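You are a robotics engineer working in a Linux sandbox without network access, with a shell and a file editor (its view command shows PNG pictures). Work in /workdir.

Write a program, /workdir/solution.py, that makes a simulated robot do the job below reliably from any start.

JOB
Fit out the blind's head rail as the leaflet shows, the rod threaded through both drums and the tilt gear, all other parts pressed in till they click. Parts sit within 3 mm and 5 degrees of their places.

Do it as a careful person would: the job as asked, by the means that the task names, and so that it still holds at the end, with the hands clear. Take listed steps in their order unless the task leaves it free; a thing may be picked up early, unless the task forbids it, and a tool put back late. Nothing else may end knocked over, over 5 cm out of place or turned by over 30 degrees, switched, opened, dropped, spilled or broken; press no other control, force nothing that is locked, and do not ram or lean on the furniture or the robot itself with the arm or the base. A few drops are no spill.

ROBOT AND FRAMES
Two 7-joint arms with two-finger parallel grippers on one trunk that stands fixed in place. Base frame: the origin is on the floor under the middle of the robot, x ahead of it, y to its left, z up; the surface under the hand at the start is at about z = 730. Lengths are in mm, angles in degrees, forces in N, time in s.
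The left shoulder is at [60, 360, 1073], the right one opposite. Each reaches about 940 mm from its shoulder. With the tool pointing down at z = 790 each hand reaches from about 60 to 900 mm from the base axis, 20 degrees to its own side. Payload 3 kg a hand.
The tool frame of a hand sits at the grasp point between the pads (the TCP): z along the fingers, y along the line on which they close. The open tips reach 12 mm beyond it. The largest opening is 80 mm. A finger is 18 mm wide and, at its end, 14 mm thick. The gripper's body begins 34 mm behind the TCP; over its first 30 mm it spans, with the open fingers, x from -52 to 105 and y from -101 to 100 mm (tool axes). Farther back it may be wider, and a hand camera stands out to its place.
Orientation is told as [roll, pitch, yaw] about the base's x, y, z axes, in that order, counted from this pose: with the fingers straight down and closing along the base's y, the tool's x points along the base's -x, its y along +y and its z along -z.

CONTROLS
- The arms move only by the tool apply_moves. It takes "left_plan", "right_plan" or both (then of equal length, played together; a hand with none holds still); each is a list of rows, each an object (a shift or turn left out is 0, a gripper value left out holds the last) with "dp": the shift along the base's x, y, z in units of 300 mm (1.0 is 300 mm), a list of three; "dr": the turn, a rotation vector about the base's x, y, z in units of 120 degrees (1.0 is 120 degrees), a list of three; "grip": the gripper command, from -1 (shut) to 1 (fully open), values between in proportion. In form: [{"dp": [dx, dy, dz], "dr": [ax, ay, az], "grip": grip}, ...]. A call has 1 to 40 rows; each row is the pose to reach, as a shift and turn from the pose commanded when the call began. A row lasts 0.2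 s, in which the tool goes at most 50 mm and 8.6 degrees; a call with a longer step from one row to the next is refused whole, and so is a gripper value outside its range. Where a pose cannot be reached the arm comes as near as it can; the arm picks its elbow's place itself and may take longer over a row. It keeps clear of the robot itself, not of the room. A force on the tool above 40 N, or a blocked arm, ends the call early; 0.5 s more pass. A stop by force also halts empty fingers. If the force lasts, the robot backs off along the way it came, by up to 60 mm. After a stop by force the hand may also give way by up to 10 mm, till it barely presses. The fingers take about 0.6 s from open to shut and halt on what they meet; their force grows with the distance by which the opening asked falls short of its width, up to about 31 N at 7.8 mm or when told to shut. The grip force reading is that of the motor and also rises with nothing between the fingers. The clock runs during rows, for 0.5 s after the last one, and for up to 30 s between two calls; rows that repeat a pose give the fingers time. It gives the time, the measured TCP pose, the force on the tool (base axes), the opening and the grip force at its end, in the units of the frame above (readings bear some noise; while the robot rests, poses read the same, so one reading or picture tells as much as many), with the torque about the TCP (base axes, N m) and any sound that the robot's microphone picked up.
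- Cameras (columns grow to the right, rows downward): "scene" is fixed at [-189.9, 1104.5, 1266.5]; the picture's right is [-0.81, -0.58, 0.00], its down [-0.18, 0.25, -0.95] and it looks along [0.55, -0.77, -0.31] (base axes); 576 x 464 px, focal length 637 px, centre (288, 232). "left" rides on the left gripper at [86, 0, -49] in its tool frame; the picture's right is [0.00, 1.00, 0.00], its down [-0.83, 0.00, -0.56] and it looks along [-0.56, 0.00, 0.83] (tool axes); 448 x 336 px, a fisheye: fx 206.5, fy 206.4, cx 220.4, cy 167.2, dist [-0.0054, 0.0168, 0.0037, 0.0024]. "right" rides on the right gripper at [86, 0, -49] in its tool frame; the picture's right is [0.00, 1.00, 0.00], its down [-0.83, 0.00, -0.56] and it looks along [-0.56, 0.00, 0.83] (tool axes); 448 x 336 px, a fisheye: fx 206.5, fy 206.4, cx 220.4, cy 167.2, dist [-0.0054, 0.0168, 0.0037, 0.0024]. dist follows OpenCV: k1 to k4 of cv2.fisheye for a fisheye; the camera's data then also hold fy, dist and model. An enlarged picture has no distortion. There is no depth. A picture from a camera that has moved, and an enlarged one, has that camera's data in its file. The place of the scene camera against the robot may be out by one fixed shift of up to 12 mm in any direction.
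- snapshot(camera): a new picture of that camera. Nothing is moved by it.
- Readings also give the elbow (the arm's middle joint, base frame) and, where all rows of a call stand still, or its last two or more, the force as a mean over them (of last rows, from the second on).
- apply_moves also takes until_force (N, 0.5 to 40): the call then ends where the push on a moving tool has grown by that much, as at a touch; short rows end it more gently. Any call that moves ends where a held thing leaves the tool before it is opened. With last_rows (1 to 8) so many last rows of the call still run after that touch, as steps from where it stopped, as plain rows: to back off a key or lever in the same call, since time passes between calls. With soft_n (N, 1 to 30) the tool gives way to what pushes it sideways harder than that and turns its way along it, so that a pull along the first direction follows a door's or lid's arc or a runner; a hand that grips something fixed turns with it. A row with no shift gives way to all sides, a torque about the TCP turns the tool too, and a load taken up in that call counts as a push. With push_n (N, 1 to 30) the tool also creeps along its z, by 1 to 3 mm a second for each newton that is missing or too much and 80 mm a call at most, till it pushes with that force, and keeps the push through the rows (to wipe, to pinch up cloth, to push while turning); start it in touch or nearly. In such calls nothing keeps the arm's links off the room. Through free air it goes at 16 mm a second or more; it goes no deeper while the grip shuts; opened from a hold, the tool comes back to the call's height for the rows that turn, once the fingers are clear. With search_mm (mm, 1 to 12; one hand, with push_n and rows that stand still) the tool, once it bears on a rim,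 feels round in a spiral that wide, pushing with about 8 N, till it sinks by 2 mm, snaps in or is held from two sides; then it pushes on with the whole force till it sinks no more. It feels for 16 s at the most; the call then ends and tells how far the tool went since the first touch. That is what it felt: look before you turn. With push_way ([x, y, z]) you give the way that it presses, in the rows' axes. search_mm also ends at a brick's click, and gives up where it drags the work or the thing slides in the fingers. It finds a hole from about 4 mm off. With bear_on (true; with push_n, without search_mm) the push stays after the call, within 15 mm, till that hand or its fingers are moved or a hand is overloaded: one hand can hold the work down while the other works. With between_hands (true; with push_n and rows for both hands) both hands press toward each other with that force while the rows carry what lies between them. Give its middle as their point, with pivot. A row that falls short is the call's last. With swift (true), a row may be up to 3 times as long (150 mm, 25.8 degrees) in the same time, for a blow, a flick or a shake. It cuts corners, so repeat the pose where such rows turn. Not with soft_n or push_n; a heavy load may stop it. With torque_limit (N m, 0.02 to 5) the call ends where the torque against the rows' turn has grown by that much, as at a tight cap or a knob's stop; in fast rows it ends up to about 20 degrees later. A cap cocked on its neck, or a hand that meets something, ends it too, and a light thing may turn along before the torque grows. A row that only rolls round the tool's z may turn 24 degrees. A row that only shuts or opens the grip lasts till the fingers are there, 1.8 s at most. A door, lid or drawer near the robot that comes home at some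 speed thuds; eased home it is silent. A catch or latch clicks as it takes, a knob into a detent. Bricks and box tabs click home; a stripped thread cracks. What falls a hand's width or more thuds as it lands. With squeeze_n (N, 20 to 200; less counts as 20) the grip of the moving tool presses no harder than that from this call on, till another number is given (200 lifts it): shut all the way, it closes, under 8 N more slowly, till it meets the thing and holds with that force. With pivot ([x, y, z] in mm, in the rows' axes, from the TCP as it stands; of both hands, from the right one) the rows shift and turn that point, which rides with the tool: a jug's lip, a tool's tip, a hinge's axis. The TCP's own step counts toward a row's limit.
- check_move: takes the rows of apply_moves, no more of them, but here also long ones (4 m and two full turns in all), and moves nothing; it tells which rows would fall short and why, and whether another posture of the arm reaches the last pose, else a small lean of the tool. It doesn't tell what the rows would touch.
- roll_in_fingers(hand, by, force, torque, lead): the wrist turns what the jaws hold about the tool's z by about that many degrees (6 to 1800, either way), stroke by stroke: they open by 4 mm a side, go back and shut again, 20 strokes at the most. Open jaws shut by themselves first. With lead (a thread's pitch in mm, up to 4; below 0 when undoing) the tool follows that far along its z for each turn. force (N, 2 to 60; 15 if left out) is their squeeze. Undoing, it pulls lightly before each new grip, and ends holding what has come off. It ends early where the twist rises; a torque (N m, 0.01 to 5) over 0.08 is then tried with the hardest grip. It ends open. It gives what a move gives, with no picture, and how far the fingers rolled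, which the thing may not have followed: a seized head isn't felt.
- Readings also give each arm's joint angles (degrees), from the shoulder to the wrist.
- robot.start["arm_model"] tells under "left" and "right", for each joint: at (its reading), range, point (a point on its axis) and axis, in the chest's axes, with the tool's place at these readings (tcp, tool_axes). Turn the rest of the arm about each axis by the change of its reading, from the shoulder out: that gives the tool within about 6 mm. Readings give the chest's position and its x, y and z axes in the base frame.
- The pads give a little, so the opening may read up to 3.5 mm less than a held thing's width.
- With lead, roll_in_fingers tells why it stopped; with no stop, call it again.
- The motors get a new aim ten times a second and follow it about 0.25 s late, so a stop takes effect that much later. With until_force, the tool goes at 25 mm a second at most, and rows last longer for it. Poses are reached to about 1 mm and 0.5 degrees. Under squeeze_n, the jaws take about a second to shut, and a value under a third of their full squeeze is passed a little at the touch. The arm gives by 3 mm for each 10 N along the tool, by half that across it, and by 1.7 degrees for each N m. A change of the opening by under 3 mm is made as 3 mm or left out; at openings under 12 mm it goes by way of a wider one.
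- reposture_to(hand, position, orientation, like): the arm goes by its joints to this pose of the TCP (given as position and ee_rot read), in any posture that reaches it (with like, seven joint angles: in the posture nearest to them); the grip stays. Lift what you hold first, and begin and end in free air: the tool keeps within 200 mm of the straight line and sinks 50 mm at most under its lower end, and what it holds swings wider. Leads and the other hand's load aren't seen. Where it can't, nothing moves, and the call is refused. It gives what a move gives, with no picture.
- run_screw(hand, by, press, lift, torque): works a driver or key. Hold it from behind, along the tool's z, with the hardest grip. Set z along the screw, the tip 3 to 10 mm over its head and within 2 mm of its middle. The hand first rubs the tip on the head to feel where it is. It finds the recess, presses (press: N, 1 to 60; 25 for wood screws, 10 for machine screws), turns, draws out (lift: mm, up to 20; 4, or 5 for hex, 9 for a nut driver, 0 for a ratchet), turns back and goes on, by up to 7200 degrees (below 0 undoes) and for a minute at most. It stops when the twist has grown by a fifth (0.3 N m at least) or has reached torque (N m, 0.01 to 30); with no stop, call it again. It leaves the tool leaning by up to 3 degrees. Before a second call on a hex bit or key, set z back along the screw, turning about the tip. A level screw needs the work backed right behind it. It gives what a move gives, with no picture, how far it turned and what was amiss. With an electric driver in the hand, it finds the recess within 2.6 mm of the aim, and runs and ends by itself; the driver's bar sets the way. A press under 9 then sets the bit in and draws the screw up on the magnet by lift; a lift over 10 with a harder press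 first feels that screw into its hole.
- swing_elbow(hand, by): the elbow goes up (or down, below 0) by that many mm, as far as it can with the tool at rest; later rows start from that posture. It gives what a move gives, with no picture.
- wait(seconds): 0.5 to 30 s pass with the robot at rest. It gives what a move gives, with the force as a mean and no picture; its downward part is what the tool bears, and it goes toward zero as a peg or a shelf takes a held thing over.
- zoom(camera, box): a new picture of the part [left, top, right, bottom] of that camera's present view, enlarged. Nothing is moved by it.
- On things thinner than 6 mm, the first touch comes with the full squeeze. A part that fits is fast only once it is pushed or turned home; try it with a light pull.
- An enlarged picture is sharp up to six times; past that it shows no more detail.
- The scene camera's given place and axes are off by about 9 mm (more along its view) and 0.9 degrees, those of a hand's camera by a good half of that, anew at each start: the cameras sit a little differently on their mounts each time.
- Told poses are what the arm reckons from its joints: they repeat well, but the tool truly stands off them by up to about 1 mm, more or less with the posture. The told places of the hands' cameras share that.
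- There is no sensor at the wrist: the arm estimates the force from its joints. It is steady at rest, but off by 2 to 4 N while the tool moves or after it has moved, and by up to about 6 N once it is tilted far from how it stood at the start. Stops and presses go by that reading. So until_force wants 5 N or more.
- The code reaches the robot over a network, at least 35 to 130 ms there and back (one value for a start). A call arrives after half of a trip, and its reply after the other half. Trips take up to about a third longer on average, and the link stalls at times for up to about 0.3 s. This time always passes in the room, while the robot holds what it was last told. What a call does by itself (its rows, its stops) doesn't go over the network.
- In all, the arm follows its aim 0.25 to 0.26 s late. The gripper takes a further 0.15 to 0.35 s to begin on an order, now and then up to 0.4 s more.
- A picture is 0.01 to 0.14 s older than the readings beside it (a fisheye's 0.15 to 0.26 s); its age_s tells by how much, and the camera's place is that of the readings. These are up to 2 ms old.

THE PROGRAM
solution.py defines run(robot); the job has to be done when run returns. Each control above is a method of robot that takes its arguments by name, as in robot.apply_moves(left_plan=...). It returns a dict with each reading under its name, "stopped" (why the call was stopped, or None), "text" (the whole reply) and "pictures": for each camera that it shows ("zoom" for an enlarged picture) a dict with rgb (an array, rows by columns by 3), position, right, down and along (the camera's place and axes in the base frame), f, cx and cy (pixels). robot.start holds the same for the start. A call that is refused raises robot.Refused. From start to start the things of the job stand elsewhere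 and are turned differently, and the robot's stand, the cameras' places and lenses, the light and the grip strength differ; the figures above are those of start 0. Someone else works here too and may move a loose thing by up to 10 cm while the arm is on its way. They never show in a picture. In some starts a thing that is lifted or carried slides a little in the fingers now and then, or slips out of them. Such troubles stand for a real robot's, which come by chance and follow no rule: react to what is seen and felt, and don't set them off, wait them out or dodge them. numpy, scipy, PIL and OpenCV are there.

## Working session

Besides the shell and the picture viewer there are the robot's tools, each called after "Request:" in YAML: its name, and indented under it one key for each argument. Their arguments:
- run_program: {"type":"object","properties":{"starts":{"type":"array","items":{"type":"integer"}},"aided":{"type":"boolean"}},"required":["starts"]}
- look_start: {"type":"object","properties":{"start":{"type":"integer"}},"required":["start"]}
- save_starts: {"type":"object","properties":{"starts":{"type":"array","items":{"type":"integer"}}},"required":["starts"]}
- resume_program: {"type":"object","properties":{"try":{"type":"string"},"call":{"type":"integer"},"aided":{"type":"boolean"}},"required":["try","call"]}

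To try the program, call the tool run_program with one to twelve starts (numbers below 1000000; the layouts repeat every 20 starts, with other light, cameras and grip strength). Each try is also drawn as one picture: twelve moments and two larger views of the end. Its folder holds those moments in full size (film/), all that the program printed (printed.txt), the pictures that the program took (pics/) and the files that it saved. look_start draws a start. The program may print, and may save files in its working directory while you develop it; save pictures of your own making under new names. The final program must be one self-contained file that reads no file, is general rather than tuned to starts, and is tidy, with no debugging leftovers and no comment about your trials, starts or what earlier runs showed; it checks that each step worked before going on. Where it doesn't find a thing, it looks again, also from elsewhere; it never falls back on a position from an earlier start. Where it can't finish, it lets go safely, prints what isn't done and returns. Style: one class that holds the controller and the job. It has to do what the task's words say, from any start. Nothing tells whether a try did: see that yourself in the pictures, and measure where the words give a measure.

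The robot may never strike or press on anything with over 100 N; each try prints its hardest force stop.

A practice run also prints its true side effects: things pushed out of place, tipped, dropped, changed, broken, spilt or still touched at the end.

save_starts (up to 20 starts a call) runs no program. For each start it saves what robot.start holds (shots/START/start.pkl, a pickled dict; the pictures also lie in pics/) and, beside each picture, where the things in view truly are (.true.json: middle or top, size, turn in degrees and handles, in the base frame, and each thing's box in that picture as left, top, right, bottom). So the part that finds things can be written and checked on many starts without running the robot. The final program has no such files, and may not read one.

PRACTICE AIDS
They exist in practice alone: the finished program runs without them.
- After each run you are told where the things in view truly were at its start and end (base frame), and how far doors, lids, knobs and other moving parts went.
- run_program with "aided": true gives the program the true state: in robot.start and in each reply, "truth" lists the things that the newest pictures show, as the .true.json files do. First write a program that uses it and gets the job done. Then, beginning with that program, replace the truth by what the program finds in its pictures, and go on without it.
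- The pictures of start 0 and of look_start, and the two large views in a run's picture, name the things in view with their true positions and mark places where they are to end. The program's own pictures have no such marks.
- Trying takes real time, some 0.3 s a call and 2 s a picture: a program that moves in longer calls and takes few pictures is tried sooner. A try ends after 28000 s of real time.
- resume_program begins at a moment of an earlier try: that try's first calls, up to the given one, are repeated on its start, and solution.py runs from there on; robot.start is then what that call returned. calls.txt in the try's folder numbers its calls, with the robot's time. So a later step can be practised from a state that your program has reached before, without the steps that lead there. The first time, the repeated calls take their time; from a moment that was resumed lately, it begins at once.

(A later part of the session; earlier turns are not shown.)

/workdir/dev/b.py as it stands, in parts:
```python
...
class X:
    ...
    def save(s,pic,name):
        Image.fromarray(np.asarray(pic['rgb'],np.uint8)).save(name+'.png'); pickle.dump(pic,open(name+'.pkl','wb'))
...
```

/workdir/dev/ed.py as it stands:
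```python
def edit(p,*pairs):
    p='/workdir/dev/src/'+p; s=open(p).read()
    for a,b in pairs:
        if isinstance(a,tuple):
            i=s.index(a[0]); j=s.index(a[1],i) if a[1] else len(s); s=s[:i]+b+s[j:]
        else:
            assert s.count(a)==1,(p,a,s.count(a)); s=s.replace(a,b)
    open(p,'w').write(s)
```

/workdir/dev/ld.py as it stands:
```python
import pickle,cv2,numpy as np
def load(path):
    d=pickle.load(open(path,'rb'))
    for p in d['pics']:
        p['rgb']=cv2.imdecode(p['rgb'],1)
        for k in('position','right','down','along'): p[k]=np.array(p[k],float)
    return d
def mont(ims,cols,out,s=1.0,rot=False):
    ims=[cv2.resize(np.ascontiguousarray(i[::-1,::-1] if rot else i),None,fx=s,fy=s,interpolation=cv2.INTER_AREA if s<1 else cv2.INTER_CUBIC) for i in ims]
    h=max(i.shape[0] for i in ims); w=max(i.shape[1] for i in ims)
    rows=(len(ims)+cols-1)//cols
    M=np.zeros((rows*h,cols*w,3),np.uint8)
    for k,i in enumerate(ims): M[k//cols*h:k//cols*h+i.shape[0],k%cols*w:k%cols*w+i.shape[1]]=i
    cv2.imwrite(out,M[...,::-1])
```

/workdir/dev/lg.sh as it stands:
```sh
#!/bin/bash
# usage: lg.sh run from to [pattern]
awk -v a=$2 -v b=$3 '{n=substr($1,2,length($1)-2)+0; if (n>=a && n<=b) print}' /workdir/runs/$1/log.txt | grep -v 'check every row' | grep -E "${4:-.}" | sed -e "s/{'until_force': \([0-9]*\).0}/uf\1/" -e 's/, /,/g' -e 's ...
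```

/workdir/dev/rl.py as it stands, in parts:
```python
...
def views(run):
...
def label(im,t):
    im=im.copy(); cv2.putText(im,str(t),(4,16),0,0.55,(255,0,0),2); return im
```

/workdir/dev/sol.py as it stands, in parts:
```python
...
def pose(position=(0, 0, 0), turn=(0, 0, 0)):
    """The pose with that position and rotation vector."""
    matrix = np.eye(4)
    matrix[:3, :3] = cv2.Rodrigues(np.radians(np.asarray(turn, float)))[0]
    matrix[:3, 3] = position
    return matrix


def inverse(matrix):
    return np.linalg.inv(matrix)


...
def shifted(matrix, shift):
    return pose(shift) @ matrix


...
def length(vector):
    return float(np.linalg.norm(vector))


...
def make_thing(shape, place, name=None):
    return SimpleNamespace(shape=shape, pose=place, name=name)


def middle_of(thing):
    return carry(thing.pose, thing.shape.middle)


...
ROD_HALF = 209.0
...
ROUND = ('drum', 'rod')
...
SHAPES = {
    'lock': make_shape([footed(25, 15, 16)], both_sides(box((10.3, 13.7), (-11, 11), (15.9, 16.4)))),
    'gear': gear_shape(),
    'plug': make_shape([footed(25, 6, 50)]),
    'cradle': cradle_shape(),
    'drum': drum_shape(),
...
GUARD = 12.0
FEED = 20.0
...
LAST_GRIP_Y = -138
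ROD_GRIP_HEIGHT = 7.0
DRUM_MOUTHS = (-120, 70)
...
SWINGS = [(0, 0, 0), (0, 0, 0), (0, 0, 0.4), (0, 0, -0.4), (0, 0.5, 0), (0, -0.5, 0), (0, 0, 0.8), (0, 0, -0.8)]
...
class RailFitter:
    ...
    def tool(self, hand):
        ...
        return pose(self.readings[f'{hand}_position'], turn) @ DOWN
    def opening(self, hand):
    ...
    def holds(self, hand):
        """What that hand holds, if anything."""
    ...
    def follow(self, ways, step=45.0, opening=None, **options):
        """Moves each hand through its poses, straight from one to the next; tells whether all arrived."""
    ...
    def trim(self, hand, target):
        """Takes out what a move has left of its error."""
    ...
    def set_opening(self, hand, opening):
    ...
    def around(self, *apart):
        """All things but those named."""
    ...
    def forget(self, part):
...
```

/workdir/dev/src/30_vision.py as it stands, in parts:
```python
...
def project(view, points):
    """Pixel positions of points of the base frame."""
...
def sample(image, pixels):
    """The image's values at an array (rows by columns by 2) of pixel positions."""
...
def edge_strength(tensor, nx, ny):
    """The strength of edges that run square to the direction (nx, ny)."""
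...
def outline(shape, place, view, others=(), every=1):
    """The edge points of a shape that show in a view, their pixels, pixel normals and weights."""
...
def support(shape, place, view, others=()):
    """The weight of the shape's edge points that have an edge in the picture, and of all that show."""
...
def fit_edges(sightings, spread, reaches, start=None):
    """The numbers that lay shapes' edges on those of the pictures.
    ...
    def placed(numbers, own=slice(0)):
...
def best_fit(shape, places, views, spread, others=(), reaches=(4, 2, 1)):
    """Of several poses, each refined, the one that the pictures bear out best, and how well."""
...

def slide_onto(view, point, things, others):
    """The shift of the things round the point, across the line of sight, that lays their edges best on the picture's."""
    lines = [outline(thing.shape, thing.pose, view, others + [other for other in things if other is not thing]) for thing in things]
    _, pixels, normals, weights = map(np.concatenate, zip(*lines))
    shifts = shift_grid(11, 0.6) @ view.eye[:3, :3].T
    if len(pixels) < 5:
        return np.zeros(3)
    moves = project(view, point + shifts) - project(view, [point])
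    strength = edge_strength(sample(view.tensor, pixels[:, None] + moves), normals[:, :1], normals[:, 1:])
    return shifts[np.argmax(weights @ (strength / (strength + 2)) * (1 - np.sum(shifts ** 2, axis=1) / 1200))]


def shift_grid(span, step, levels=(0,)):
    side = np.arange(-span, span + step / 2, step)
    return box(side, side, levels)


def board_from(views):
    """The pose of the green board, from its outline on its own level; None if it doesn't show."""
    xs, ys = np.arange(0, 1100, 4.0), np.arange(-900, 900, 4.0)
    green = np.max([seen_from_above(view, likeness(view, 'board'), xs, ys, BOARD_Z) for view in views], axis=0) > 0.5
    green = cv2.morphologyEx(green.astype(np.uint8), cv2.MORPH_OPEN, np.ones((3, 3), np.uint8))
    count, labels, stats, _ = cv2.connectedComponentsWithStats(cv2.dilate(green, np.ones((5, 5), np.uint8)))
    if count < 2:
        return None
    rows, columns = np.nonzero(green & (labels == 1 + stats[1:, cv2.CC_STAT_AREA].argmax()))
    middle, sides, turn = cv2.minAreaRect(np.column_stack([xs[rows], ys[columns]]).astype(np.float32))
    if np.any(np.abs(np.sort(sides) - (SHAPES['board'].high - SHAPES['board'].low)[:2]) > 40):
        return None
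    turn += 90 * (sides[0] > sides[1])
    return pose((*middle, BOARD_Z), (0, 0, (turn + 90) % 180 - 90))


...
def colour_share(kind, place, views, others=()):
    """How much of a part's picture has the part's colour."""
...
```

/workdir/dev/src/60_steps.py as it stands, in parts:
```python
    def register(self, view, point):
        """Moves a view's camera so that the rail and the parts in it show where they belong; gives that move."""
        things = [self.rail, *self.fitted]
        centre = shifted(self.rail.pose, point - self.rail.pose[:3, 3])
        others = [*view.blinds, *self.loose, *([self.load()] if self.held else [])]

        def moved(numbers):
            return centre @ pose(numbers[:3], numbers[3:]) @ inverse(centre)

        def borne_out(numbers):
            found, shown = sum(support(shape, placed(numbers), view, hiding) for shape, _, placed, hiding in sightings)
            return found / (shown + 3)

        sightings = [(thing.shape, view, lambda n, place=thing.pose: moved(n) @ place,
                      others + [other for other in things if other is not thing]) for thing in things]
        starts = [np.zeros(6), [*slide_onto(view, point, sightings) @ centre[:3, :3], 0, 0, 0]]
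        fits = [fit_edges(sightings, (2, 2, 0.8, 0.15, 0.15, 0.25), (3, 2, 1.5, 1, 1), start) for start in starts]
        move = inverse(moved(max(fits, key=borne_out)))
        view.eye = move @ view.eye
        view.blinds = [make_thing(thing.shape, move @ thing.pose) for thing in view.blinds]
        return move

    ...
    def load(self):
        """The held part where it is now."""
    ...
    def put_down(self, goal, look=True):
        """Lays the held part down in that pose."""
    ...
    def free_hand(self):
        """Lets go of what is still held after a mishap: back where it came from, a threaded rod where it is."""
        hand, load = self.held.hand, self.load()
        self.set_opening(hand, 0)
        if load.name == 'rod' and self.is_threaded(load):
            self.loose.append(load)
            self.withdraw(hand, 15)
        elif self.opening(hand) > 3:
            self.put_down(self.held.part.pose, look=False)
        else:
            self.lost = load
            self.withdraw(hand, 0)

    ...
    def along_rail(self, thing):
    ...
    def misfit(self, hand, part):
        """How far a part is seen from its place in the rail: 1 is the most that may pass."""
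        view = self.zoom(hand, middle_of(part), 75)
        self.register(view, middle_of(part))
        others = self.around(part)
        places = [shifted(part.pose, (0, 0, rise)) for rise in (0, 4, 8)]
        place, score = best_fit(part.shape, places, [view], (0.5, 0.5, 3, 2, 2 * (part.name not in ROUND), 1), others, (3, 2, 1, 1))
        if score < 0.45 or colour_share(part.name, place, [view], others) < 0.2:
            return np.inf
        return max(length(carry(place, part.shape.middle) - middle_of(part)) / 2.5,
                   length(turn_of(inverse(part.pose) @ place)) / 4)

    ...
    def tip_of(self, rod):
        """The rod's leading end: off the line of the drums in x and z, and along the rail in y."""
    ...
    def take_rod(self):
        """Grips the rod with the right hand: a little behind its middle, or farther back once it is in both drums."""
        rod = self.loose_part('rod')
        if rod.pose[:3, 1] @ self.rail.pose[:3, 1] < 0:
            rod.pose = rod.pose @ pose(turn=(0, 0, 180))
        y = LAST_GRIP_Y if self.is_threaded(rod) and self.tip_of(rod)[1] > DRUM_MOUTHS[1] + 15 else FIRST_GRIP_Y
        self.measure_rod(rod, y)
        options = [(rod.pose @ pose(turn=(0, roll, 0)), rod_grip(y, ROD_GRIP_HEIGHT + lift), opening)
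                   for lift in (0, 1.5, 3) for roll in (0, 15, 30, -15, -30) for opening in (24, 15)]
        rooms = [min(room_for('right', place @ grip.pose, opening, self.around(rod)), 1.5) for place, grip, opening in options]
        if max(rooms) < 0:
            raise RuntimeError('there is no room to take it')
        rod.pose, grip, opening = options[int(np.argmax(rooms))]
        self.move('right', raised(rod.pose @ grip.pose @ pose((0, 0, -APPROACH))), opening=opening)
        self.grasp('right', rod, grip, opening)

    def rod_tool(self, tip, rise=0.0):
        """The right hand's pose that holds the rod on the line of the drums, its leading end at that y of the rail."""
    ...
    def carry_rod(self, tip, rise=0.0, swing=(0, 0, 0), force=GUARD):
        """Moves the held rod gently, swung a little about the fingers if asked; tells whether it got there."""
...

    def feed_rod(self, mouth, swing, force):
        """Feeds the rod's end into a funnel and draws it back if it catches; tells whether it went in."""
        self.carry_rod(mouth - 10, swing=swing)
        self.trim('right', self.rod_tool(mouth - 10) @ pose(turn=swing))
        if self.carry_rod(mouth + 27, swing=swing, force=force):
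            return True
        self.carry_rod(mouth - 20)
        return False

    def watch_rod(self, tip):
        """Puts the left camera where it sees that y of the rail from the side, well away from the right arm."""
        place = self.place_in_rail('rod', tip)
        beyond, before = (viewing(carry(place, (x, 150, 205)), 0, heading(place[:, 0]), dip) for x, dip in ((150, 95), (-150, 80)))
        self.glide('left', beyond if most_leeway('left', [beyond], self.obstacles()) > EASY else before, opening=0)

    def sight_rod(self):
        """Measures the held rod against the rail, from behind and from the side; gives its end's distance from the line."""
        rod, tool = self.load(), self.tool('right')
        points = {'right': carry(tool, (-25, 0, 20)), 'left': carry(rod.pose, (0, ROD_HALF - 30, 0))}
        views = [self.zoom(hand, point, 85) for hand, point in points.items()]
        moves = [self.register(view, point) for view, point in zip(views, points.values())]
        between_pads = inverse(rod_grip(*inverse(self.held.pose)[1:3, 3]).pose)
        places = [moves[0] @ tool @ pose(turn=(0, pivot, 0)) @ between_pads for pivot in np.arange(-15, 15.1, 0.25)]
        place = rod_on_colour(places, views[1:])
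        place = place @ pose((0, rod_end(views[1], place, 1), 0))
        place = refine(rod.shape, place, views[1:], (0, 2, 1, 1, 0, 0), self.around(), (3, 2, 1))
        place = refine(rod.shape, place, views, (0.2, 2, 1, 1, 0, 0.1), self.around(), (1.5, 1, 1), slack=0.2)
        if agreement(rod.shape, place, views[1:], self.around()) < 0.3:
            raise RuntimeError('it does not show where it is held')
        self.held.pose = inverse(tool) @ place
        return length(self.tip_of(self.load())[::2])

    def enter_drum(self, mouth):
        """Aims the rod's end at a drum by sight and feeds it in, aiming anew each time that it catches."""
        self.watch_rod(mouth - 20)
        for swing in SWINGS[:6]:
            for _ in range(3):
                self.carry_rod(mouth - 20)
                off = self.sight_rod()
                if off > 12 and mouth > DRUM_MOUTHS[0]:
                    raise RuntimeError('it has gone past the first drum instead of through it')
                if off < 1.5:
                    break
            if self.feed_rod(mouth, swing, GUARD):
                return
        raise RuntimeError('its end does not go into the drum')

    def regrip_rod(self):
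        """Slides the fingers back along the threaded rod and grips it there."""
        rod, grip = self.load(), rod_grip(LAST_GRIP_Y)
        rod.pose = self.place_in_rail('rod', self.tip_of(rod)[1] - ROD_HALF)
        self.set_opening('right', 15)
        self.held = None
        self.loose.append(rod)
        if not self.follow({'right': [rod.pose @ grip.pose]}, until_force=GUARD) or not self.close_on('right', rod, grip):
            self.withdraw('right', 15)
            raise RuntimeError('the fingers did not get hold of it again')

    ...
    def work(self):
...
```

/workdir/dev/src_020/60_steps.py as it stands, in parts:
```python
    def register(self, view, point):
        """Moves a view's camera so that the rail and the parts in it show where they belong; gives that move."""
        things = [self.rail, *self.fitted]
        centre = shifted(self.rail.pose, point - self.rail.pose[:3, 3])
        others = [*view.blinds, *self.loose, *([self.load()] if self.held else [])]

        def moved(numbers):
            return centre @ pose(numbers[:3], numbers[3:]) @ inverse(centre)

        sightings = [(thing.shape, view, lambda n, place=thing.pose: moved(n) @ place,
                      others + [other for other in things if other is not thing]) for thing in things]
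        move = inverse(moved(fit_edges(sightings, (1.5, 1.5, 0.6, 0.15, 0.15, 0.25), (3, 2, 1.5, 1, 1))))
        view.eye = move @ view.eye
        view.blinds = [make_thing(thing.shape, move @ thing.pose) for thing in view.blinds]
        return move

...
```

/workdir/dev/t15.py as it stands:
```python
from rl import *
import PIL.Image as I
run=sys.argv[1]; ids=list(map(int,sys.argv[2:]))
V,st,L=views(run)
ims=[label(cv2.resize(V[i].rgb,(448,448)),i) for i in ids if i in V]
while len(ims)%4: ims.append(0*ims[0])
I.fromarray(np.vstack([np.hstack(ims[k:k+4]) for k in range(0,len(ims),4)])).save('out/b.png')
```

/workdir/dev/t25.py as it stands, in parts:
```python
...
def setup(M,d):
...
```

```bash
cd /workdir/dev; python3 - <<'E'
from ed import edit
edit('30_vision.py',(("def slide_onto(","def shift_grid("),''),
("def board_from(views):",'''def slide_onto(view, point, lines):
    """The shift across the line of sight that lays these outlines, which lie round the point, best on the view's edges."""
    _, pixels, normals, weights = map(np.concatenate, zip(*lines))
    if len(pixels) < 5:
        return np.zeros(3)
    shifts = shift_grid(11, 0.6) @ view.eye[:3, :3].T
    moves = project(view, point + shifts) - project(view, [point])
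    strength = edge_strength(sample(view.tensor, pixels[:, None] + moves), normals[:, :1], normals[:, 1:])
    return shifts[np.argmax(weights @ (strength / (strength + 2)) * (1 - np.sum(shifts ** 2, axis=1) / 1200))]


def camera_correction(view, centre, things, others):
    """The move of a view's camera after which the things round the centre (a pose) show where they are known to be."""
    hiding = [others + [other for other in things if other is not thing] for thing in things]

    def moved(numbers):
        return centre @ pose(numbers[:3], numbers[3:]) @ inverse(centre)

    def borne_out(move):
        tried = SimpleNamespace(**{**vars(view), 'eye': move @ view.eye})
        found, shown = sum(support(thing.shape, thing.pose, tried, rest) for thing, rest in zip(things, hiding))
        return found / (shown + 3)

    sightings = [(thing.shape, view, lambda n, place=thing.pose: moved(n) @ place, view.blinds + rest)
                 for thing, rest in zip(things, hiding)]
    slide = slide_onto(view, centre[:3, 3], [outline(shape, placed(np.zeros(6)), view, rest) for shape, _, placed, rest in sightings])
    fits = [fit_edges(sightings, (2, 2, 0.8, 0.15, 0.15, 0.25), (3, 2, 1.5, 1, 1), (*start, 0, 0, 0))
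            for start in (np.zeros(3), slide @ centre[:3, :3])]
    return max((inverse(moved(numbers)) for numbers in fits), key=borne_out)


def board_from(views):'''))
edit('60_steps.py',(("        things = [self.rail, *self.fitted]\n","        view.eye = move @ view.eye"),
'''        centre = shifted(self.rail.pose, point - self.rail.pose[:3, 3])
        move = camera_correction(view, centre, [self.rail, *self.fitted], self.loose + ([self.load()] if self.held else []))
'''))
E
cd ..; python3 dev/build.py; cd dev; export OMP_NUM_THREADS=1 OPENBLAS_NUM_THREADS=1; ls out/reg_* | xargs -n1 -P2 python3 t25.py | sed 's/np.float64//g'
cat > t26.py <<'E'
"""misfit's scores on dumped inputs."""
from t25 import *
from sol import *
from collections import defaultdict
R=defaultdict(list)
for f in sorted(glob.glob('/workdir/dev/out/reg_*')):
    for d in pickle.load(open(f,'rb')):
        if not d['part']: continue
        job,v=setup(sol,d); k,P=d['part'][0]
        part=next((t for t in job.fitted if np.allclose(t.pose,P) and t.name==k),make_thing(SHAPES[k],P,k))
        job.zoom=lambda *a:v; mf=job.misfit('left',part); others=job.around(part)
        places=[shifted(part.pose,(0,0,r)) for r in (0,4,8)]
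        place,score=best_fit(part.shape,places,[v],(0.5,0.5,3,2,2*(k not in ROUND),1),others,(3,2,1,1))
        R[k].append((round(float(mf),2),round(float(score),2),round(colour_share(k,place,[v],others),2),f"{f[-6:-4]}@{d['n']}"))
for k,L in R.items():
    print(k,len(L),'worst misfit',sorted(L)[-3:],'low score',sorted(L,key=lambda r:r[1])[:2],'low colour',sorted(L,key=lambda r:r[2])[:3])
E
python3 t26.py
```

```text
start86 0.59s low [((0.53), 208, 'sigh'), ((0.55), 217, 'sigh')] 
start52 0.57s low [((0.58), 233, 'sigh'), ((0.61), 163, 'misf')] 
start42 0.51s low [((0.51), 193, 'sigh'), ((0.54), 202, 'sigh')] 
start89 0.52s low [((0.48), 152, 'misf'), ((0.55), 240, 'misf')] 
start47 0.67s low [((0.54), 240, 'misf'), ((0.56), 203, 'sigh')] 
start54 0.73s low [((0.55), 217, 'misf'), ((0.59), 120, 'misf')] 
start55 0.63s low [((0.54), 220, 'misf'), ((0.57), 180, 'sigh')] 
start56 0.54s low [((0.5), 268, 'sigh'), ((0.51), 265, 'sigh')] 
start59 0.56s low [((0.49), 198, 'sigh'), ((0.63), 198, 'sigh')] 186sigh [0.8,1.7,-0.3]0.38>[2.0,2.1,-1.8]0.70; 189sigh [0.6,1.7,0.7]0.39>[2.0,2.2,-1.8]0.72; 198sigh [1.6,1.5,-0.6]0.49>[3.1,2.2,-0.0]0.63
start58 0.53s low [((0.51), 129, 'misf'), ((0.51), 205, 'sigh')] 
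start60 0.56s low [((0.55), 253, 'misf'), ((0.57), 201, 'sigh')] 
start64 0.53s low [((0.51), 199, 'sigh'), ((0.53), 214, 'sigh')] 196sigh [0.7,-0.5,-0.1]0.46>[-1.5,-0.6,-0.2]0.57
start90 0.51s low [((0.57), 245, 'misf'), ((0.58), 136, 'misf')] 
gear 25 worst misfit [(0.36, 0.74, 0.67, '86@277'), (0.38, 0.62, 0.76, '56@325'), (0.39, 0.83, 0.93, '55@78')] low score [(0.16, 0.59, 0.84, '42@267'), (0.38, 0.62, 0.76, '56@325')] low colour [(0.36, 0.74, 0.67, '86@277'), (0.05, 0.66, 0.74, '58@292'), (0.12, 0.65, 0.75, '90@249')]
plug 49 worst misfit [(inf, 0.82, 0.19, '58@106'), (inf, 0.84, 0.18, '60@276'), (inf, 0.85, 0.16, '60@112')] low score [(0.12, 0.68, 0.71, '56@335'), (0.13, 0.69, 0.63, '47@270')] low colour [(inf, 0.85, 0.16, '60@112'), (inf, 0.84, 0.18, '60@276'), (inf, 0.82, 0.19, '58@106')]
cradle 50 worst misfit [(0.61, 0.75, 0.44, '90@250'), (0.64, 0.79, 0.45, '58@293'), (0.75, 0.72, 0.41, '47@261')] low score [(0.19, 0.67, 0.56, '58@129'), (0.44, 0.67, 0.41, '90@256')] low colour [(0.28, 0.77, 0.4, '86@278'), (0.55, 0.73, 0.4, '89@261'), (0.19, 0.71, 0.4, '47@267')]
drum 52 worst misfit [(0.37, 0.78, 0.8, '60@279'), (0.39, 0.71, 0.67, '47@268'), (inf, 0.46, 0.02, '59@212')] low score [(inf, 0.46, 0.02, '59@212'), (0.19, 0.61, 0.65, '89@167')] low colour [(inf, 0.46, 0.02, '59@212'), (0.3, 0.74, 0.43, '58@167'), (0.12, 0.73, 0.54, '55@137')]
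brace 26 worst misfit [(0.25, 0.82, 0.86, '52@282'), (0.48, 0.86, 0.94, '58@262'), (0.56, 0.89, 0.98, '52@276')] low score [(0.25, 0.82, 0.86, '52@282'), (0.17, 0.83, 0.86, '58@268')] low colour [(0.15, 0.87, 0.75, '64@277'), (0.14, 0.87, 0.77, '86@283'), (0.16, 0.88, 0.77, '42@273')]
rod 12 worst misfit [(0.26, 0.9, 0.86, '55@245'), (0.27, 0.86, 0.83, '90@254'), (0.31, 0.9, 0.83, '89@265')] low score [(0.27, 0.86, 0.83, '90@254'), (0.14, 0.89, 0.84, '56@330')] low colour [(0.2, 0.92, 0.83, '86@282'), (0.31, 0.9, 0.83, '89@265'), (0.27, 0.86, 0.83, '90@254')]
lock 12 worst misfit [(0.48, 0.71, 0.25, '55@249'), (0.48, 0.72, 0.28, '89@269'), (0.49, 0.68, 0.31, '42@276')] low score [(0.45, 0.61, 0.34, '47@269'), (0.49, 0.68, 0.31, '42@276')] low colour [(0.48, 0.71, 0.25, '55@249'), (0.46, 0.78, 0.27, '86@286'), (0.45, 0.73, 0.27, '56@334')]
```

```bash
cd /workdir/dev; python3 - <<'E'
from ed import edit
edit('60_steps.py',("colour_share(part.name, place, [view], others) < 0.2:\n            return np.inf","colour_share(part.name, place, [view], others) < 0.1:\n            return np.inf"))
E
cd ..; python3 dev/build.py; cd dev; cat > t27.py <<'E'
"""misfit of the drums in the left sighting views."""
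from t25 import *
from sol import *
for f in sys.argv[1:]:
    out=[]; last=None
    for d in pickle.load(open(f,'rb')):
        if d['caller']!='sight_rod': continue
        if last!=d['n']: last=d['n']; continue
        job,v=setup(sol,d); drum=min((t for t in job.fitted if t.name=='drum'),key=lambda t:length(middle_of(t)-d['point']))
        job.zoom=lambda *a:v; out.append(f"{d['n']}:{job.misfit('left',drum):.2f}")
        if d['n']==198 and '59' in f: job,v=setup(sol,d); job.zoom=lambda *a:v; out.append(f"(first {job.misfit('left',job.fitted[-1]):.2f})")
    print(f[-6:-4],' '.join(out),flush=True)
E
export OMP_NUM_THREADS=1 OPENBLAS_NUM_THREADS=1; ls out/reg_* | xargs -n1 -P2 python3 t27.py; cat mk_test.py
```

```text
86 200:0.08 205:0.06 208:0.08 217:0.12
52 219:0.19 224:0.20 233:0.27
42 188:0.24 193:0.08 202:0.08
89 184:0.10 189:0.07 192:0.05 201:0.40
47 189:0.08 194:0.08 203:0.15
54 162:0.10 167:0.10 176:0.06 179:0.05
55 165:0.05 170:0.05 177:0.12 180:0.12
56 236:0.39 241:0.25 244:0.38 253:0.12 256:0.16 265:0.20 268:0.27
58 200:0.17 205:0.18 208:0.17 211:0.19 220:0.43
59 181:0.08 186:0.07 189:0.09 198:0.07 (first 1.07)
60 196:0.11 201:0.07 204:0.08 207:0.08 216:0.05 219:0.04
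90 179:0.11 184:0.07 193:0.20
64 191:0.08 196:0.07 199:0.06 202:0.09 211:0.18 214:0.19 217:0.19
"""usage: mk_test.py run step_index body.py  -> solution.py that restores that step's state and runs body(job, rec)"""
import sys,pickle,subprocess
run,k,body=sys.argv[1],int(sys.argv[2]),sys.argv[3]
st=pickle.load(open(f'/workdir/runs/{run}/state.pkl','rb'))
i,s=list(st['states'].items())[k]
s.pop('readings')
def plain(x):
    import numpy as np
    if isinstance(x,np.ndarray): return 'np.array('+repr(x.tolist())+')'
    if isinstance(x,dict): return '{'+','.join(f'{a!r}:{plain(b)}' for a,b in x.items())+'}'
    if isinstance(x,list): return '['+','.join(map(plain,x))+']'
    if isinstance(x,tuple): return '('+','.join(map(plain,x))+',)'
    return repr(x.item() if hasattr(x,'item') else x)
open('/workdir/dev/out/resume.py','w').write(f'\n_RESUME=_pk.dumps({plain(s)})\n'+(open(body).read() if body!='-' else ''))
subprocess.run(['python3','/workdir/dev/build.py','/workdir/dev/rec.py','/workdir/dev/run_job.py','/workdir/dev/out/resume.py'])
print('state of call',i)
```

```bash
cd /workdir/dev; python3 - <<'E'
from ed import edit
edit('60_steps.py',
(("    def feed_rod(self","    def watch_rod("),'''    def feed_rod(self, mouth, swing, force):
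        """Feeds the rod's end into a funnel; tells whether it went in without catching."""
        self.carry_rod(mouth - 10, swing=swing)
        self.trim('right', self.rod_tool(mouth - 10) @ pose(turn=swing))
        return self.carry_rod(mouth + 27, swing=swing, force=force)

    def draw_rod_back(self, tip):
        """Pulls the rod straight back along the rail till its leading end is at that y."""
        way = (tip - self.tip_of(self.load())[1]) * self.rail.pose[:3, 1]
        self.follow({'right': [shifted(self.tool('right'), way)]}, step=5, until_force=FEED)

'''),
(("    def enter_drum(self","    def regrip_rod("),'''    def enter_drum(self, mouth):
        """Aims the rod's end at a drum by sight and feeds it in, aiming anew each time that it catches or upsets the drum."""
        drum = min((part for part in self.fitted if part.name == 'drum'), key=lambda part: abs(self.along_rail(part) - mouth))
        self.watch_rod(mouth - 20)
        for swing in SWINGS[:6]:
            for _ in range(3):
                self.carry_rod(mouth - 20)
                off = self.sight_rod()
                if off > 12 and mouth > DRUM_MOUTHS[0]:
                    self.draw_rod_back(DRUM_MOUTHS[0] - 20)
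                    raise RuntimeError('it has gone past the first drum instead of through it')
                if off < 1.5:
                    break
            if self.feed_rod(mouth, swing, GUARD) and self.misfit('left', drum) < 1.2:
                return
            self.draw_rod_back(mouth - 20)
        raise RuntimeError('its end does not go into the drum')

'''))
E
cat > out/body.py <<'E'
def _BODY(job, rec):
    rod=[t for t in job.loose if t.name=='rod'][0]; job.forget(rod)
    job.held=SimpleNamespace(hand='right',part=rod,pose=inverse(pose((0.4,-27.8,1.9),(-126.8,126.7,1.2))),width=6.5)
    drum=job.fitted[-1]
    job.misfit('left',drum)
    job.draw_rod_back(-140)
    job.misfit('left',drum)
    job.enter_drum(DRUM_MOUTHS[0])
    job.enter_drum(DRUM_MOUTHS[1])
E
python3 mk_test.py 021_start59 8 out/body.py
```

```text
state of call 169
```

Request:
resume_program:
  try: "021_start59"
  call: 194

```text
start 59: the program ran to its end; ended at 406 s after 31 calls; force stops 1, the hardest at 43 N; side effects: hb lock is still touched; hb rod is still touched; picture: runs/022_start59/film.png
truly, at the start (base frame, mm): tape drum middle [598.0, -118.0, 766.0], turned -90.0 degrees; tape drum middle [598.0, -203.0, 766.0], turned -90.0 degrees; tilt rod middle [691.0, 17.0, 769.0], turned -90.0 degrees; cord lock middle [562.0, -26.0, 756.0], turned 47.0 degrees; end plug middle [680.0, 357.0, 773.0], turned -90.0 degrees; drum cradle middle [622.0, 96.0, 769.0], turned 85.0 degrees; end plug middle [680.0, -323.0, 773.0], turned -90.0 degrees; drum cradle middle [641.0, 445.0, 759.0], turned -96.0 degrees; tilt gear middle [674.0, 266.0, 773.0], turned -69.0 degrees; centre brace middle [598.0, 37.0, 773.0], turned -90.0 degrees;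 head rail middle [490.0, 147.0, 768.0], turned -90.0 degrees; teal work board middle [570.0, 17.0, 751.0], turned -90.0 degrees; leaflet middle [908.0, 62.0, 863.0], turned -90.0 degrees
truly, at the end (base frame, mm): tape drum middle [490.0, 244.0, 774.0], turned -90.0 degrees; tape drum middle [490.0, 55.0, 773.0], turned -90.0 degrees; tilt rod middle [491.0, -23.0, 771.0], turned -90.0 degrees; cord lock middle [491.0, -26.0, 759.0], turned 90.0 degrees; end plug middle [490.0, 368.0, 776.0], turned -90.0 degrees; drum cradle middle [491.0, 54.0, 773.0], turned 90.0 degrees; end plug middle [680.0, -322.0, 773.0], turned -90.0 degrees; drum cradle middle [490.0, 244.0, 773.0], turned -90.0 degrees; tilt gear middle [490.0, 329.0, 776.0], turned -90.0 degrees; centre brace middle [598.0, 38.0, 773.0], turned -90.0 degrees; teal work board middle [570.0, 18.0, 751.0], turned -90.0 degrees; head rail middle [490.0, 149.0, 768.0], turned -90.0 degrees; leaflet middle [908.0, 62.0, 863.0], turned -90.0 degrees
CRASH RuntimeError('the right hand was stopped: stopped in row 2 (right hand): the force on the tool passed its limit at 43 N (the readings are from after the stop); the commanded pose is now the measured o
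```

```bash
cd /workdir/dev; W=200 bash lg.sh 022_start59 0 40 | grep -v 'register\|rod_end' | head -50; python3 t15.py 022_start59 1 3 6 9 14 15 16 18 19 21 22 24 25 27 28
```

```text
[1] best_fit -> (<[489.9,51.8,756.7] [-0.4,-0.0,0.2]>,0.68) 0.1s
[1] misfit -> 0.23 1.1s
[2] t366.5 R n11 p[491.4,-230.6,776.1] r[0.0,-1.0,90.2] F[-1.1,3.8,0.0] o6.1 uf20 
[3] best_fit -> (<[490.0,51.7,756.8] [-0.3,-0.0,0.2]>,0.68) 0.1s
[3] misfit -> 0.19 0.9s
[4] t368.6 L n2 p[675.9,156.9,886.6] r[0.1,39.2,0.2] F[-0.4,2.1,-3.2] o0.0 
[5] t369.6 R n2 p[489.9,-230.2,775.9] r[0.0,-1.0,90.2] F[-1.2,3.5,0.4] o6.1 uf12 
[7] sight_rod tip [-1.87,-140.92,-3.15] held <[0.7,-26.8,3.6] [-126.6,126.6,1.5]>
[8] t372.8 R n2 p[491.7,-229.5,777.7] r[-0.2,-1.7,89.7] F[-3.0,0.8,0.0] o6.1 uf12 
[10] sight_rod tip [2.53,-139.49,1.84] held <[0.5,-27.5,3.3] [-126.7,126.5,1.5]>
[11] t375.8 R n2 p[491.0,-230.0,777.5] r[0.2,-1.4,90.2] F[-3.3,1.6,-0.3] o6.1 uf12 
[13] sight_rod tip [-0.48,-139.82,0.58] held <[0.5,-27.7,3.2] [-126.6,126.6,1.5]>
[14] t378.6 R n3 p[490.9,-220.0,777.8] r[-0.3,-1.6,90.3] F[-1.7,0.6,-0.1] o6.1 uf12 
[15] t379.6 R n2 p[491.2,-221.0,776.3] r[0.2,-1.3,90.2] F[-1.2,0.9,-0.3] o6.1 
[16] t380.6 R n2 p[491.6,-220.3,777.5] r[0.1,-0.9,89.8] F[-1.8,1.5,-1.6] o6.1 
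[17] t381.6 R n2 p[491.0,-219.3,777.1] r[-0.2,-1.6,90.3] F[-0.6,1.6,-0.2] o6.1 
[18] t384.0 R n9 p[491.1,-183.4,777.6] r[-0.1,-1.4,90.2] F[-1.9,3.3,-2.1] o6.1 uf12 
[19] best_fit -> (<[490.0,51.1,758.0] [-2.3,-0.0,-0.1]>,0.70) 0.2s
[19] misfit -> 0.59 1.3s
[20] t387.3 L n6 p[675.1,346.5,886.5] r[-0.1,39.2,0.1] F[0.1,2.1,-3.0] o0.0 
[21] t393.6 R n30 p[490.8,-51.7,779.5] r[-0.1,-1.4,90.1] F[-1.7,1.0,2.6] o6.1 uf12 stopped in row 29 (right hand): force changed by as much as was asked; the commanded pose now lies on the row'
[23] sight_rod tip [-0.43,33.77,5.17] held <[0.6,-22.9,6.1] [127.2,-127.3,0.0]>
[24] t397.8 R n5 p[490.7,-50.9,779.6] r[0.2,-0.4,90.1] F[-1.3,0.3,3.6] o6.1 uf12 stopped in row 3 (right hand): force changed by as much as was asked; the commanded pose now lies on the row's
[26] sight_rod tip [0.32,35.0,1.95] held <[0.4,-23.3,5.5] [127.4,-127.1,0.1]>
[27] t401.4 R n5 p[490.7,-50.9,779.6] r[0.2,-0.4,90.1] F[-1.1,0.4,4.8] o6.1 uf12 stopped in row 3 (right hand): force changed by as much as was asked; the commanded pose now lies on the row's
[29] sight_rod tip [0.36,35.39,2.19] held <[0.4,-23.7,5.5] [127.4,-127.1,0.1]>
[30] t405.2 R n6 p[490.7,-50.9,779.6] r[0.3,-0.2,90.1] F[-1.5,-1.1,4.3] o6.1 uf12 stopped in row 3 (right hand): force changed by as much as was asked; the commanded pose now lies on the row's
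[31] t406.2 R n2 p[490.8,-49.7,779.5] r[0.3,0.9,89.9] F[-3.6,-1.8,3.6] o6.1 stopped in row 2 (right hand): force passed its limit at 43 N (the readings are from after the stop); the comm
[31] Traceback (most recent call last):
 File "solution.py",line 2036,in run
 try: _BODY(job,rec) if "_BODY" in globals() else job.work()
 ~~~~~^^^^^^^^^^
 File "solution.py",line 2050,in _BODY
 job.enter_drum(DRUM_MOUTHS[1])
 ~~~~~~~~~~~~~~^^^^^^^^^^^^^^^^
 File "solution.py",line 1800,in enter_drum
 if self.feed_rod(mouth,swing,GUARD) and self.misfit('left',drum) < 1.2:
 ~~~~~~~~~~~~~^^^^^^^^^^^^^^^^^^^^^
 File "solution.py",line 1756,in feed_rod
 self.trim('right',self.rod_tool(mouth - 10) @ pose(turn=swing))
 ~~~~~~~~~^^^^^^^^^^^^^^^^^^^^^^^^^^^^^^^^^^^^^^^^^^^^^^^^^^^^^^^
 File "solution.py",line 1180,in trim
 self.move(hand,target)
 ~~~~~~~~~^^^^^^^^^^^^^^
 File "solution.py",line 1172,in move
 raise RuntimeError(f'the {hand} hand was stopped: {self.readings["stopped"] or "out of reach"}')
RuntimeError: the right hand was stopped: stopped in row 2 (right hand): the force on the tool passed its limit at 43 N (the readings are from after the stop); the commanded pose is now the measured o
[31] real 88 sim 406.2
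```

```bash
cd /workdir/dev; python3 - <<'E'
from rl import *
import PIL.Image as I
V,st,L=views('022_start59')
ims=[]
for i,(a,b) in ((1,(150,300)),(19,(150,300)),(23,(270,420))):
    ims.append(label(cv2.resize(V[i].rgb[a:b],None,fx=2.2,fy=2.2,interpolation=cv2.INTER_CUBIC),i))
I.fromarray(np.vstack(ims)).save('out/b.png')
E
for r in $(ls ../runs | grep -E '^02[01]'); do echo $r $(grep -E 'sight_rod' ../runs/$r/log.txt | sed -E 's/.*tip \[(.*)\] held <\[([^]]*)\].*/\2/' | awk -F', ' '{printf "%s ", $3}'); done
```

```text
020_start52 8.0 7.9 8.3
020_start86 9.0 9.8 9.5 9.7
020_start89 9.7 9.9 10.1 10.0
021_start42 8.2 8.3 8.3
021_start47 6.4 7.2 8.5
021_start54 8.9 9.4 10.5 10.8
021_start55 9.1 8.4 9.6 9.8
021_start56 5.8 6.1 6.3 6.9 7.4 7.5 7.8
021_start58 6.7 7.0 7.0 6.5 7.8
021_start59 7.8 3.9 1.9 2.1
021_start60 7.3 7.4 8.3 7.6 8.1 8.3
021_start64 7.0 4.7 6.2 6.7 8.2 8.6 7.9
021_start90 8.4 7.1 8.7
```

View /workdir/dev/out/b.png

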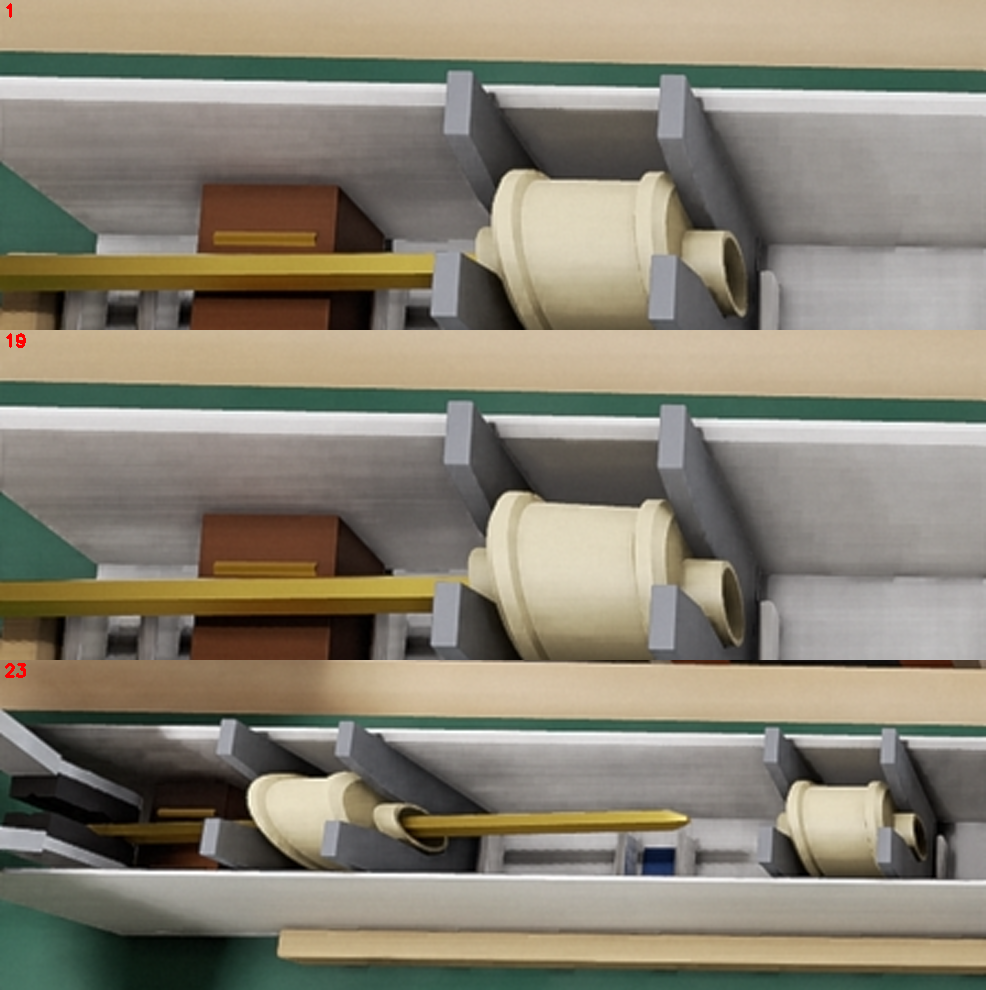

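```bash
cd /workdir/dev; python3 - <<'E'
from ed import edit
edit('30_vision.py',("(2, 2, 0.8, 0.15, 0.15, 0.25)","(1.5, 1.5, 0.6, 0.15, 0.15, 0.25)"))
edit('40_grips.py',("ROD_GRIP_HEIGHT = 7.0","ROD_GRIP_HEIGHT = 7.0  # with less, the fingertips would not pass over the cord lock"))
edit('60_steps.py',
('''        self.carry_rod(mouth - 10, swing=swing)
        self.trim(''','''        if not self.carry_rod(mouth - 10, swing=swing):
            return False
        self.trim('''),
('''        way = (tip - self.tip_of(self.load())[1]) * self.rail.pose[:3, 1]''','''        way = min(tip - self.tip_of(self.load())[1], 0) * self.rail.pose[:3, 1]'''),
('''                    self.draw_rod_back(DRUM_MOUTHS[0] - 20)
''',''),
('''        elif self.opening(hand) > 3:
            self.put_down(''','''        elif self.opening(hand) > 3:
            if load.name == 'rod' and length(self.tip_of(load)[::2]) < 35:
                self.draw_rod_back(DRUM_MOUTHS[0] - 20)
            self.put_down('''),
('''        self.held.pose = inverse(tool) @ place
        return length(''','''        _, y, height = (inverse(place) @ tool)[:3, 3]
        pitch = np.degrees(max(ROD_GRIP_HEIGHT + 0.5 - height, 0) / (ROD_HALF - y))
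        self.held.pose = inverse(tool) @ place @ pose((0, ROD_HALF, 0), (pitch, 0, 0)) @ pose((0, -ROD_HALF, 0))
        return length('''))
E
cd ..; python3 dev/build.py; cd dev; python3 t22.py 021_start59 189; for r in $(ls ../runs | grep -E '^02[01]'); do echo -n "$r "; grep -B1 'take_rod ->' ../runs/$r/log.txt | head -1 | sed -E 's/.*p\[([^]]*)\].*/\1/'; done
```

```text
181 [  -1.9 -140.5   41.4] [  0.6 -26.8   7.8] (448, 448, 3)
186 [ 1.500e+00 -1.401e+02  1.000e-01] [  0.6 -26.7   8.8] (448, 448, 3)
189 [   0.9 -141.7   -3.6] [  0.6 -26.6   8.3] (448, 448, 3)
198 [ 0.6 33.4 14.9] [  0.5 -22.4   9.4] (448, 448, 3)
020_start52 540.9, -60.6, 777.9
020_start86 541.0, -58.5, 778.5
020_start89 540.6, -59.0, 778.2
021_start42 540.7, -109.3, 776.9
021_start47 640.1, -159.3, 777.1
021_start54 590.5, -58.5, 777.9
021_start55 590.6, -50.9, 777.8
021_start56 590.7, -11.9, 775.3
021_start58 539.5, 40.9, 776.4
021_start59 690.6, -9.7, 779.1
021_start60 540.2, 40.5, 776.9
021_start64 590.3, -109.6, 777.1
021_start90 691.0, -109.7, 776.8Traceback (most recent call last):
  File "<stdin>", line 3, in <module>
  File "/workdir/dev/ed.py", line 7, in edit
    assert s.count(a)==1,(p,a,s.count(a)); s=s.replace(a,b)
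           ^^^^^^^^^^^^^
AssertionError: ('/workdir/dev/src/40_grips.py', 'ROD_GRIP_HEIGHT = 7.0', 0)
```

```bash
cd /workdir/dev; python3 - <<'E'
from ed import edit
edit('45_plans.py',("ROD_GRIP_HEIGHT = 7.0","ROD_GRIP_HEIGHT = 7.5  # with less, the fingertips would not pass over the cord lock"))
edit('60_steps.py',
('''        self.carry_rod(mouth - 10, swing=swing)
        self.trim(''','''        if not self.carry_rod(mouth - 10, swing=swing):
            return False
        self.trim('''),
('''        way = (tip - self.tip_of(self.load())[1]) * self.rail.pose[:3, 1]''','''        way = min(tip - self.tip_of(self.load())[1], 0) * self.rail.pose[:3, 1]'''),
('''                    self.draw_rod_back(DRUM_MOUTHS[0] - 20)
''',''),
('''        elif self.opening(hand) > 3:
            self.put_down(''','''        elif self.opening(hand) > 3:
            if load.name == 'rod' and length(self.tip_of(load)[::2]) < 35:
                self.draw_rod_back(DRUM_MOUTHS[0] - 20)
            self.put_down('''),
('''        self.held.pose = inverse(tool) @ place
        return length(''','''        _, y, height = (inverse(place) @ tool)[:3, 3]
        pitch = np.degrees(max(ROD_GRIP_HEIGHT - height, 0) / (ROD_HALF - y))
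        self.held.pose = inverse(tool) @ place @ pose((0, ROD_HALF, 0), (pitch, 0, 0)) @ pose((0, -ROD_HALF, 0))
        return length('''),
("for lift in (0, 1.5, 3) for roll","for lift in (0, 1.3, 2.6) for roll"))
E
cd ..; python3 dev/build.py; cd dev; python3 t22.py 021_start64 199; W=200 bash lg.sh 021_start59 169 178 | grep -v register
```

```text
191 [  -0.3 -141.4   43.1] [  1.4 -25.6   7.5] (448, 448, 3)
196 [   0.9 -141.5   -0.6] [  1.3 -23.9   7.5] (448, 448, 3)
199 [  -1.1 -141.5   -4.9] [  1.1 -25.2   7.5] (448, 448, 3)
202 [  -1.  -139.8    1.1] [  1.1 -26.1   7.5] (448, 448, 3)
211 [ 0.8 49.3 -2.5] [  1.1 -25.3   8.2] (448, 448, 3)
214 [-0.7 50.3  1.8] [  0.9 -25.4   8.6] (448, 448, 3)
217 [ 0.8 49.2 -0.8] [  1.2 -24.8   7.9] (448, 448, 3)
[169] best_fit -> (<[489.8,51.2,757.5] [0.3,0.0,0.3]>,0.74) 0.1s
[169] misfit -> 0.29 0.3s
[169] STEP rod 0
[170] t330.5 R n6 p[670.8,-34.7,880.8] r[-0.3,1.8,0.3] F[-1.4,3.7,1.0] o79.8 
[173] t334.0 R n13 p[693.1,9.1,829.7] r[0.3,0.1,90.0] F[0.5,0.5,0.1] o29.8 
[174] rod_end -> -18.25 0.0s
[175] t336.7 R n2 p[689.7,-9.1,833.9] r[0.2,0.1,89.9] F[-0.4,3.3,0.2] o23.7 
[176] t340.1 R n5 p[690.6,-9.8,779.0] r[-0.2,-0.2,89.9] F[-1.0,1.8,2.4] o23.7 uf12 
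[177] t341.5 R n2 p[690.6,-9.7,779.1] r[-0.2,-0.2,89.9] F[-0.7,1.8,2.1] o6.1 
[177] take_rod -> None 1.4s
[178] t344.8 R n13 p[490.0,-229.3,826.2] r[0.0,0.2,90.4] F[-0.9,1.6,0.4] o6.1 
```

```bash
cd /workdir/dev; python3 - <<'E'
from ed import edit
edit('45_plans.py',("ROD_GRIP_HEIGHT = 7.5  # with less, the fingertips would not pass over the cord lock","ROD_GRIP_HEIGHT = 7.0\nOVER_LOCK = 7.5  # the TCP's least height over the drums' line at which the fingertips pass over the cord lock"))
edit('60_steps.py',("max(ROD_GRIP_HEIGHT - height, 0)","max(OVER_LOCK - height, 0)"),("for lift in (0, 1.3, 2.6) for roll","for lift in (0, 1.5, 3) for roll"))
E
cat > out/body.py <<'E'
def _BODY(job, rec):
    """The rod is let fall once, over the board on its way to the rail."""
    glide=job.glide; done=[]
    def glide2(hand,target,*a,**k):
        if job.holds(hand) and job.held.part.name=='rod' and not done:
            done.append(1); T=job.tool(hand)
            job.move(hand,shifted(T,(0,0,48)),shifted(T,(-55,-60,48)))
            job.set_opening(hand,14); job.set_opening(hand,0)
            raise RuntimeError('test drop')
        return glide(hand,target,*a,**k)
    job.glide=glide2
    job.work()
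E
python3 mk_test.py 021_start59 8 out/body.py
```

```text
state of call 169
```

Request:
resume_program:
  try: "021_start59"
  call: 169

```text
start 59: the program ran to its end; ended at 538 s after 123 calls; force stops 0; side effects: none; picture: runs/023_start59/film.png
truly, at the start (base frame, mm): tape drum middle [598.0, -118.0, 766.0], turned -90.0 degrees; tape drum middle [598.0, -203.0, 766.0], turned -90.0 degrees; tilt rod middle [691.0, 17.0, 769.0], turned -90.0 degrees; cord lock middle [562.0, -26.0, 756.0], turned 47.0 degrees; end plug middle [680.0, 357.0, 773.0], turned -90.0 degrees; drum cradle middle [622.0, 96.0, 769.0], turned 85.0 degrees; end plug middle [680.0, -323.0, 773.0], turned -90.0 degrees; drum cradle middle [641.0, 445.0, 759.0], turned -96.0 degrees; tilt gear middle [674.0, 266.0, 773.0], turned -69.0 degrees; centre brace middle [598.0, 37.0, 773.0], turned -90.0 degrees; head rail middle [490.0, 147.0, 768.0], turned -90.0 degrees; teal work board middle [570.0, 17.0, 751.0], turned -90.0 degrees; leaflet middle [908.0, 62.0, 863.0], turned -90.0 degrees
truly, at the end (base frame, mm): tape drum middle [490.0, 244.0, 773.0], turned -90.0 degrees; tape drum middle [490.0, 54.0, 773.0], turned -90.0 degrees; tilt rod middle [490.0, 148.0, 773.0], turned -90.0 degrees; cord lock middle [490.0, -27.0, 759.0], turned 90.0 degrees; end plug middle [490.0, 367.0, 776.0], turned -90.0 degrees; drum cradle middle [490.0, 53.0, 773.0], turned 90.0 degrees; end plug middle [490.0, -71.0, 776.0], turned -90.0 degrees; drum cradle middle [490.0, 243.0, 773.0], turned -90.0 degrees; tilt gear middle [490.0, 328.0, 776.0], turned -90.0 degrees; centre brace middle [490.0, 148.0, 776.0], turned -90.0 degrees
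tilt rod: test drop
The head rail is fitted out.
```

```bash
cd /workdir/dev; python3 sm.py 023; W=170 bash lg.sh 023_start59 8 45 'FOUND rod|PRINT|heard|sight_rod|o6|rod_end|rod_from'
```

```text
023_start59  |0 ro !11: tilt rod: test drop |11 ro 201.0 209.3 209.8 |77 br* |92 pl* real 313 sim 537.5
[8] t341.4 R n2 p[690.6,-10.0,778.7] r[0.2,-0.2,90.0] F[-2.9,3.5,0.8] o6.1 
[9] t343.4 R n6 p[635.4,-70.9,826.4] r[0.0,-0.1,90.0] F[-1.1,1.1,-0.1] o6.1 
[11] PRINT tilt rod: test drop
[18] rod_from -> <[634.6,-43.6,763.0] [0.0,0.0,0.0]> 1.5s
[18] FOUND rod [633.3,-43.63,763.0] [-0.0,-0.0,-0.17] 0
[29] rod_end -> -0.75 0.0s
[32] t383.1 R n2 p[634.0,-71.4,762.3] r[-0.1,0.2,89.8] F[-0.7,1.1,1.5] o6.1 
[33] t386.0 R n11 p[490.8,-229.6,827.4] r[0.1,-0.1,90.3] F[-1.1,2.3,-0.4] o6.1 
[36] rod_end -> -1.75 0.0s
[36] sight_rod tip [-0.59,-138.97,43.96] held <[0.5,-27.9,8.8] [-127.3,127.1,0.2]>
[37] t392.2 R n4 p[491.4,-230.6,813.3] r[0.1,-0.1,90.3] F[0.3,1.2,-2.4] o6.1 uf12 
[39] t395.5 R n8 p[491.1,-230.7,782.5] r[0.1,-0.1,90.3] F[0.1,1.6,-0.9] o6.1 uf12 
[41] rod_end -> 0.25 0.0s
[41] sight_rod tip [-0.86,-140.22,-1.5] held <[0.7,-28.0,9.9] [-127.3,127.2,0.1]>
[42] t397.9 R n2 p[490.7,-229.7,783.2] r[-0.2,-0.1,89.9] F[-0.2,2.1,0.6] o6.1 uf12 
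[44] rod_end -> 0.50 0.0s
[44] sight_rod tip [0.83,-139.23,-0.2] held <[0.5,-27.9,9.6] [-127.4,127.1,0.0]>
[45] t400.5 R n3 p[491.0,-221.0,783.9] r[-0.3,-0.1,90.4] F[-0.3,0.6,0.3] o6.1 uf12 
```

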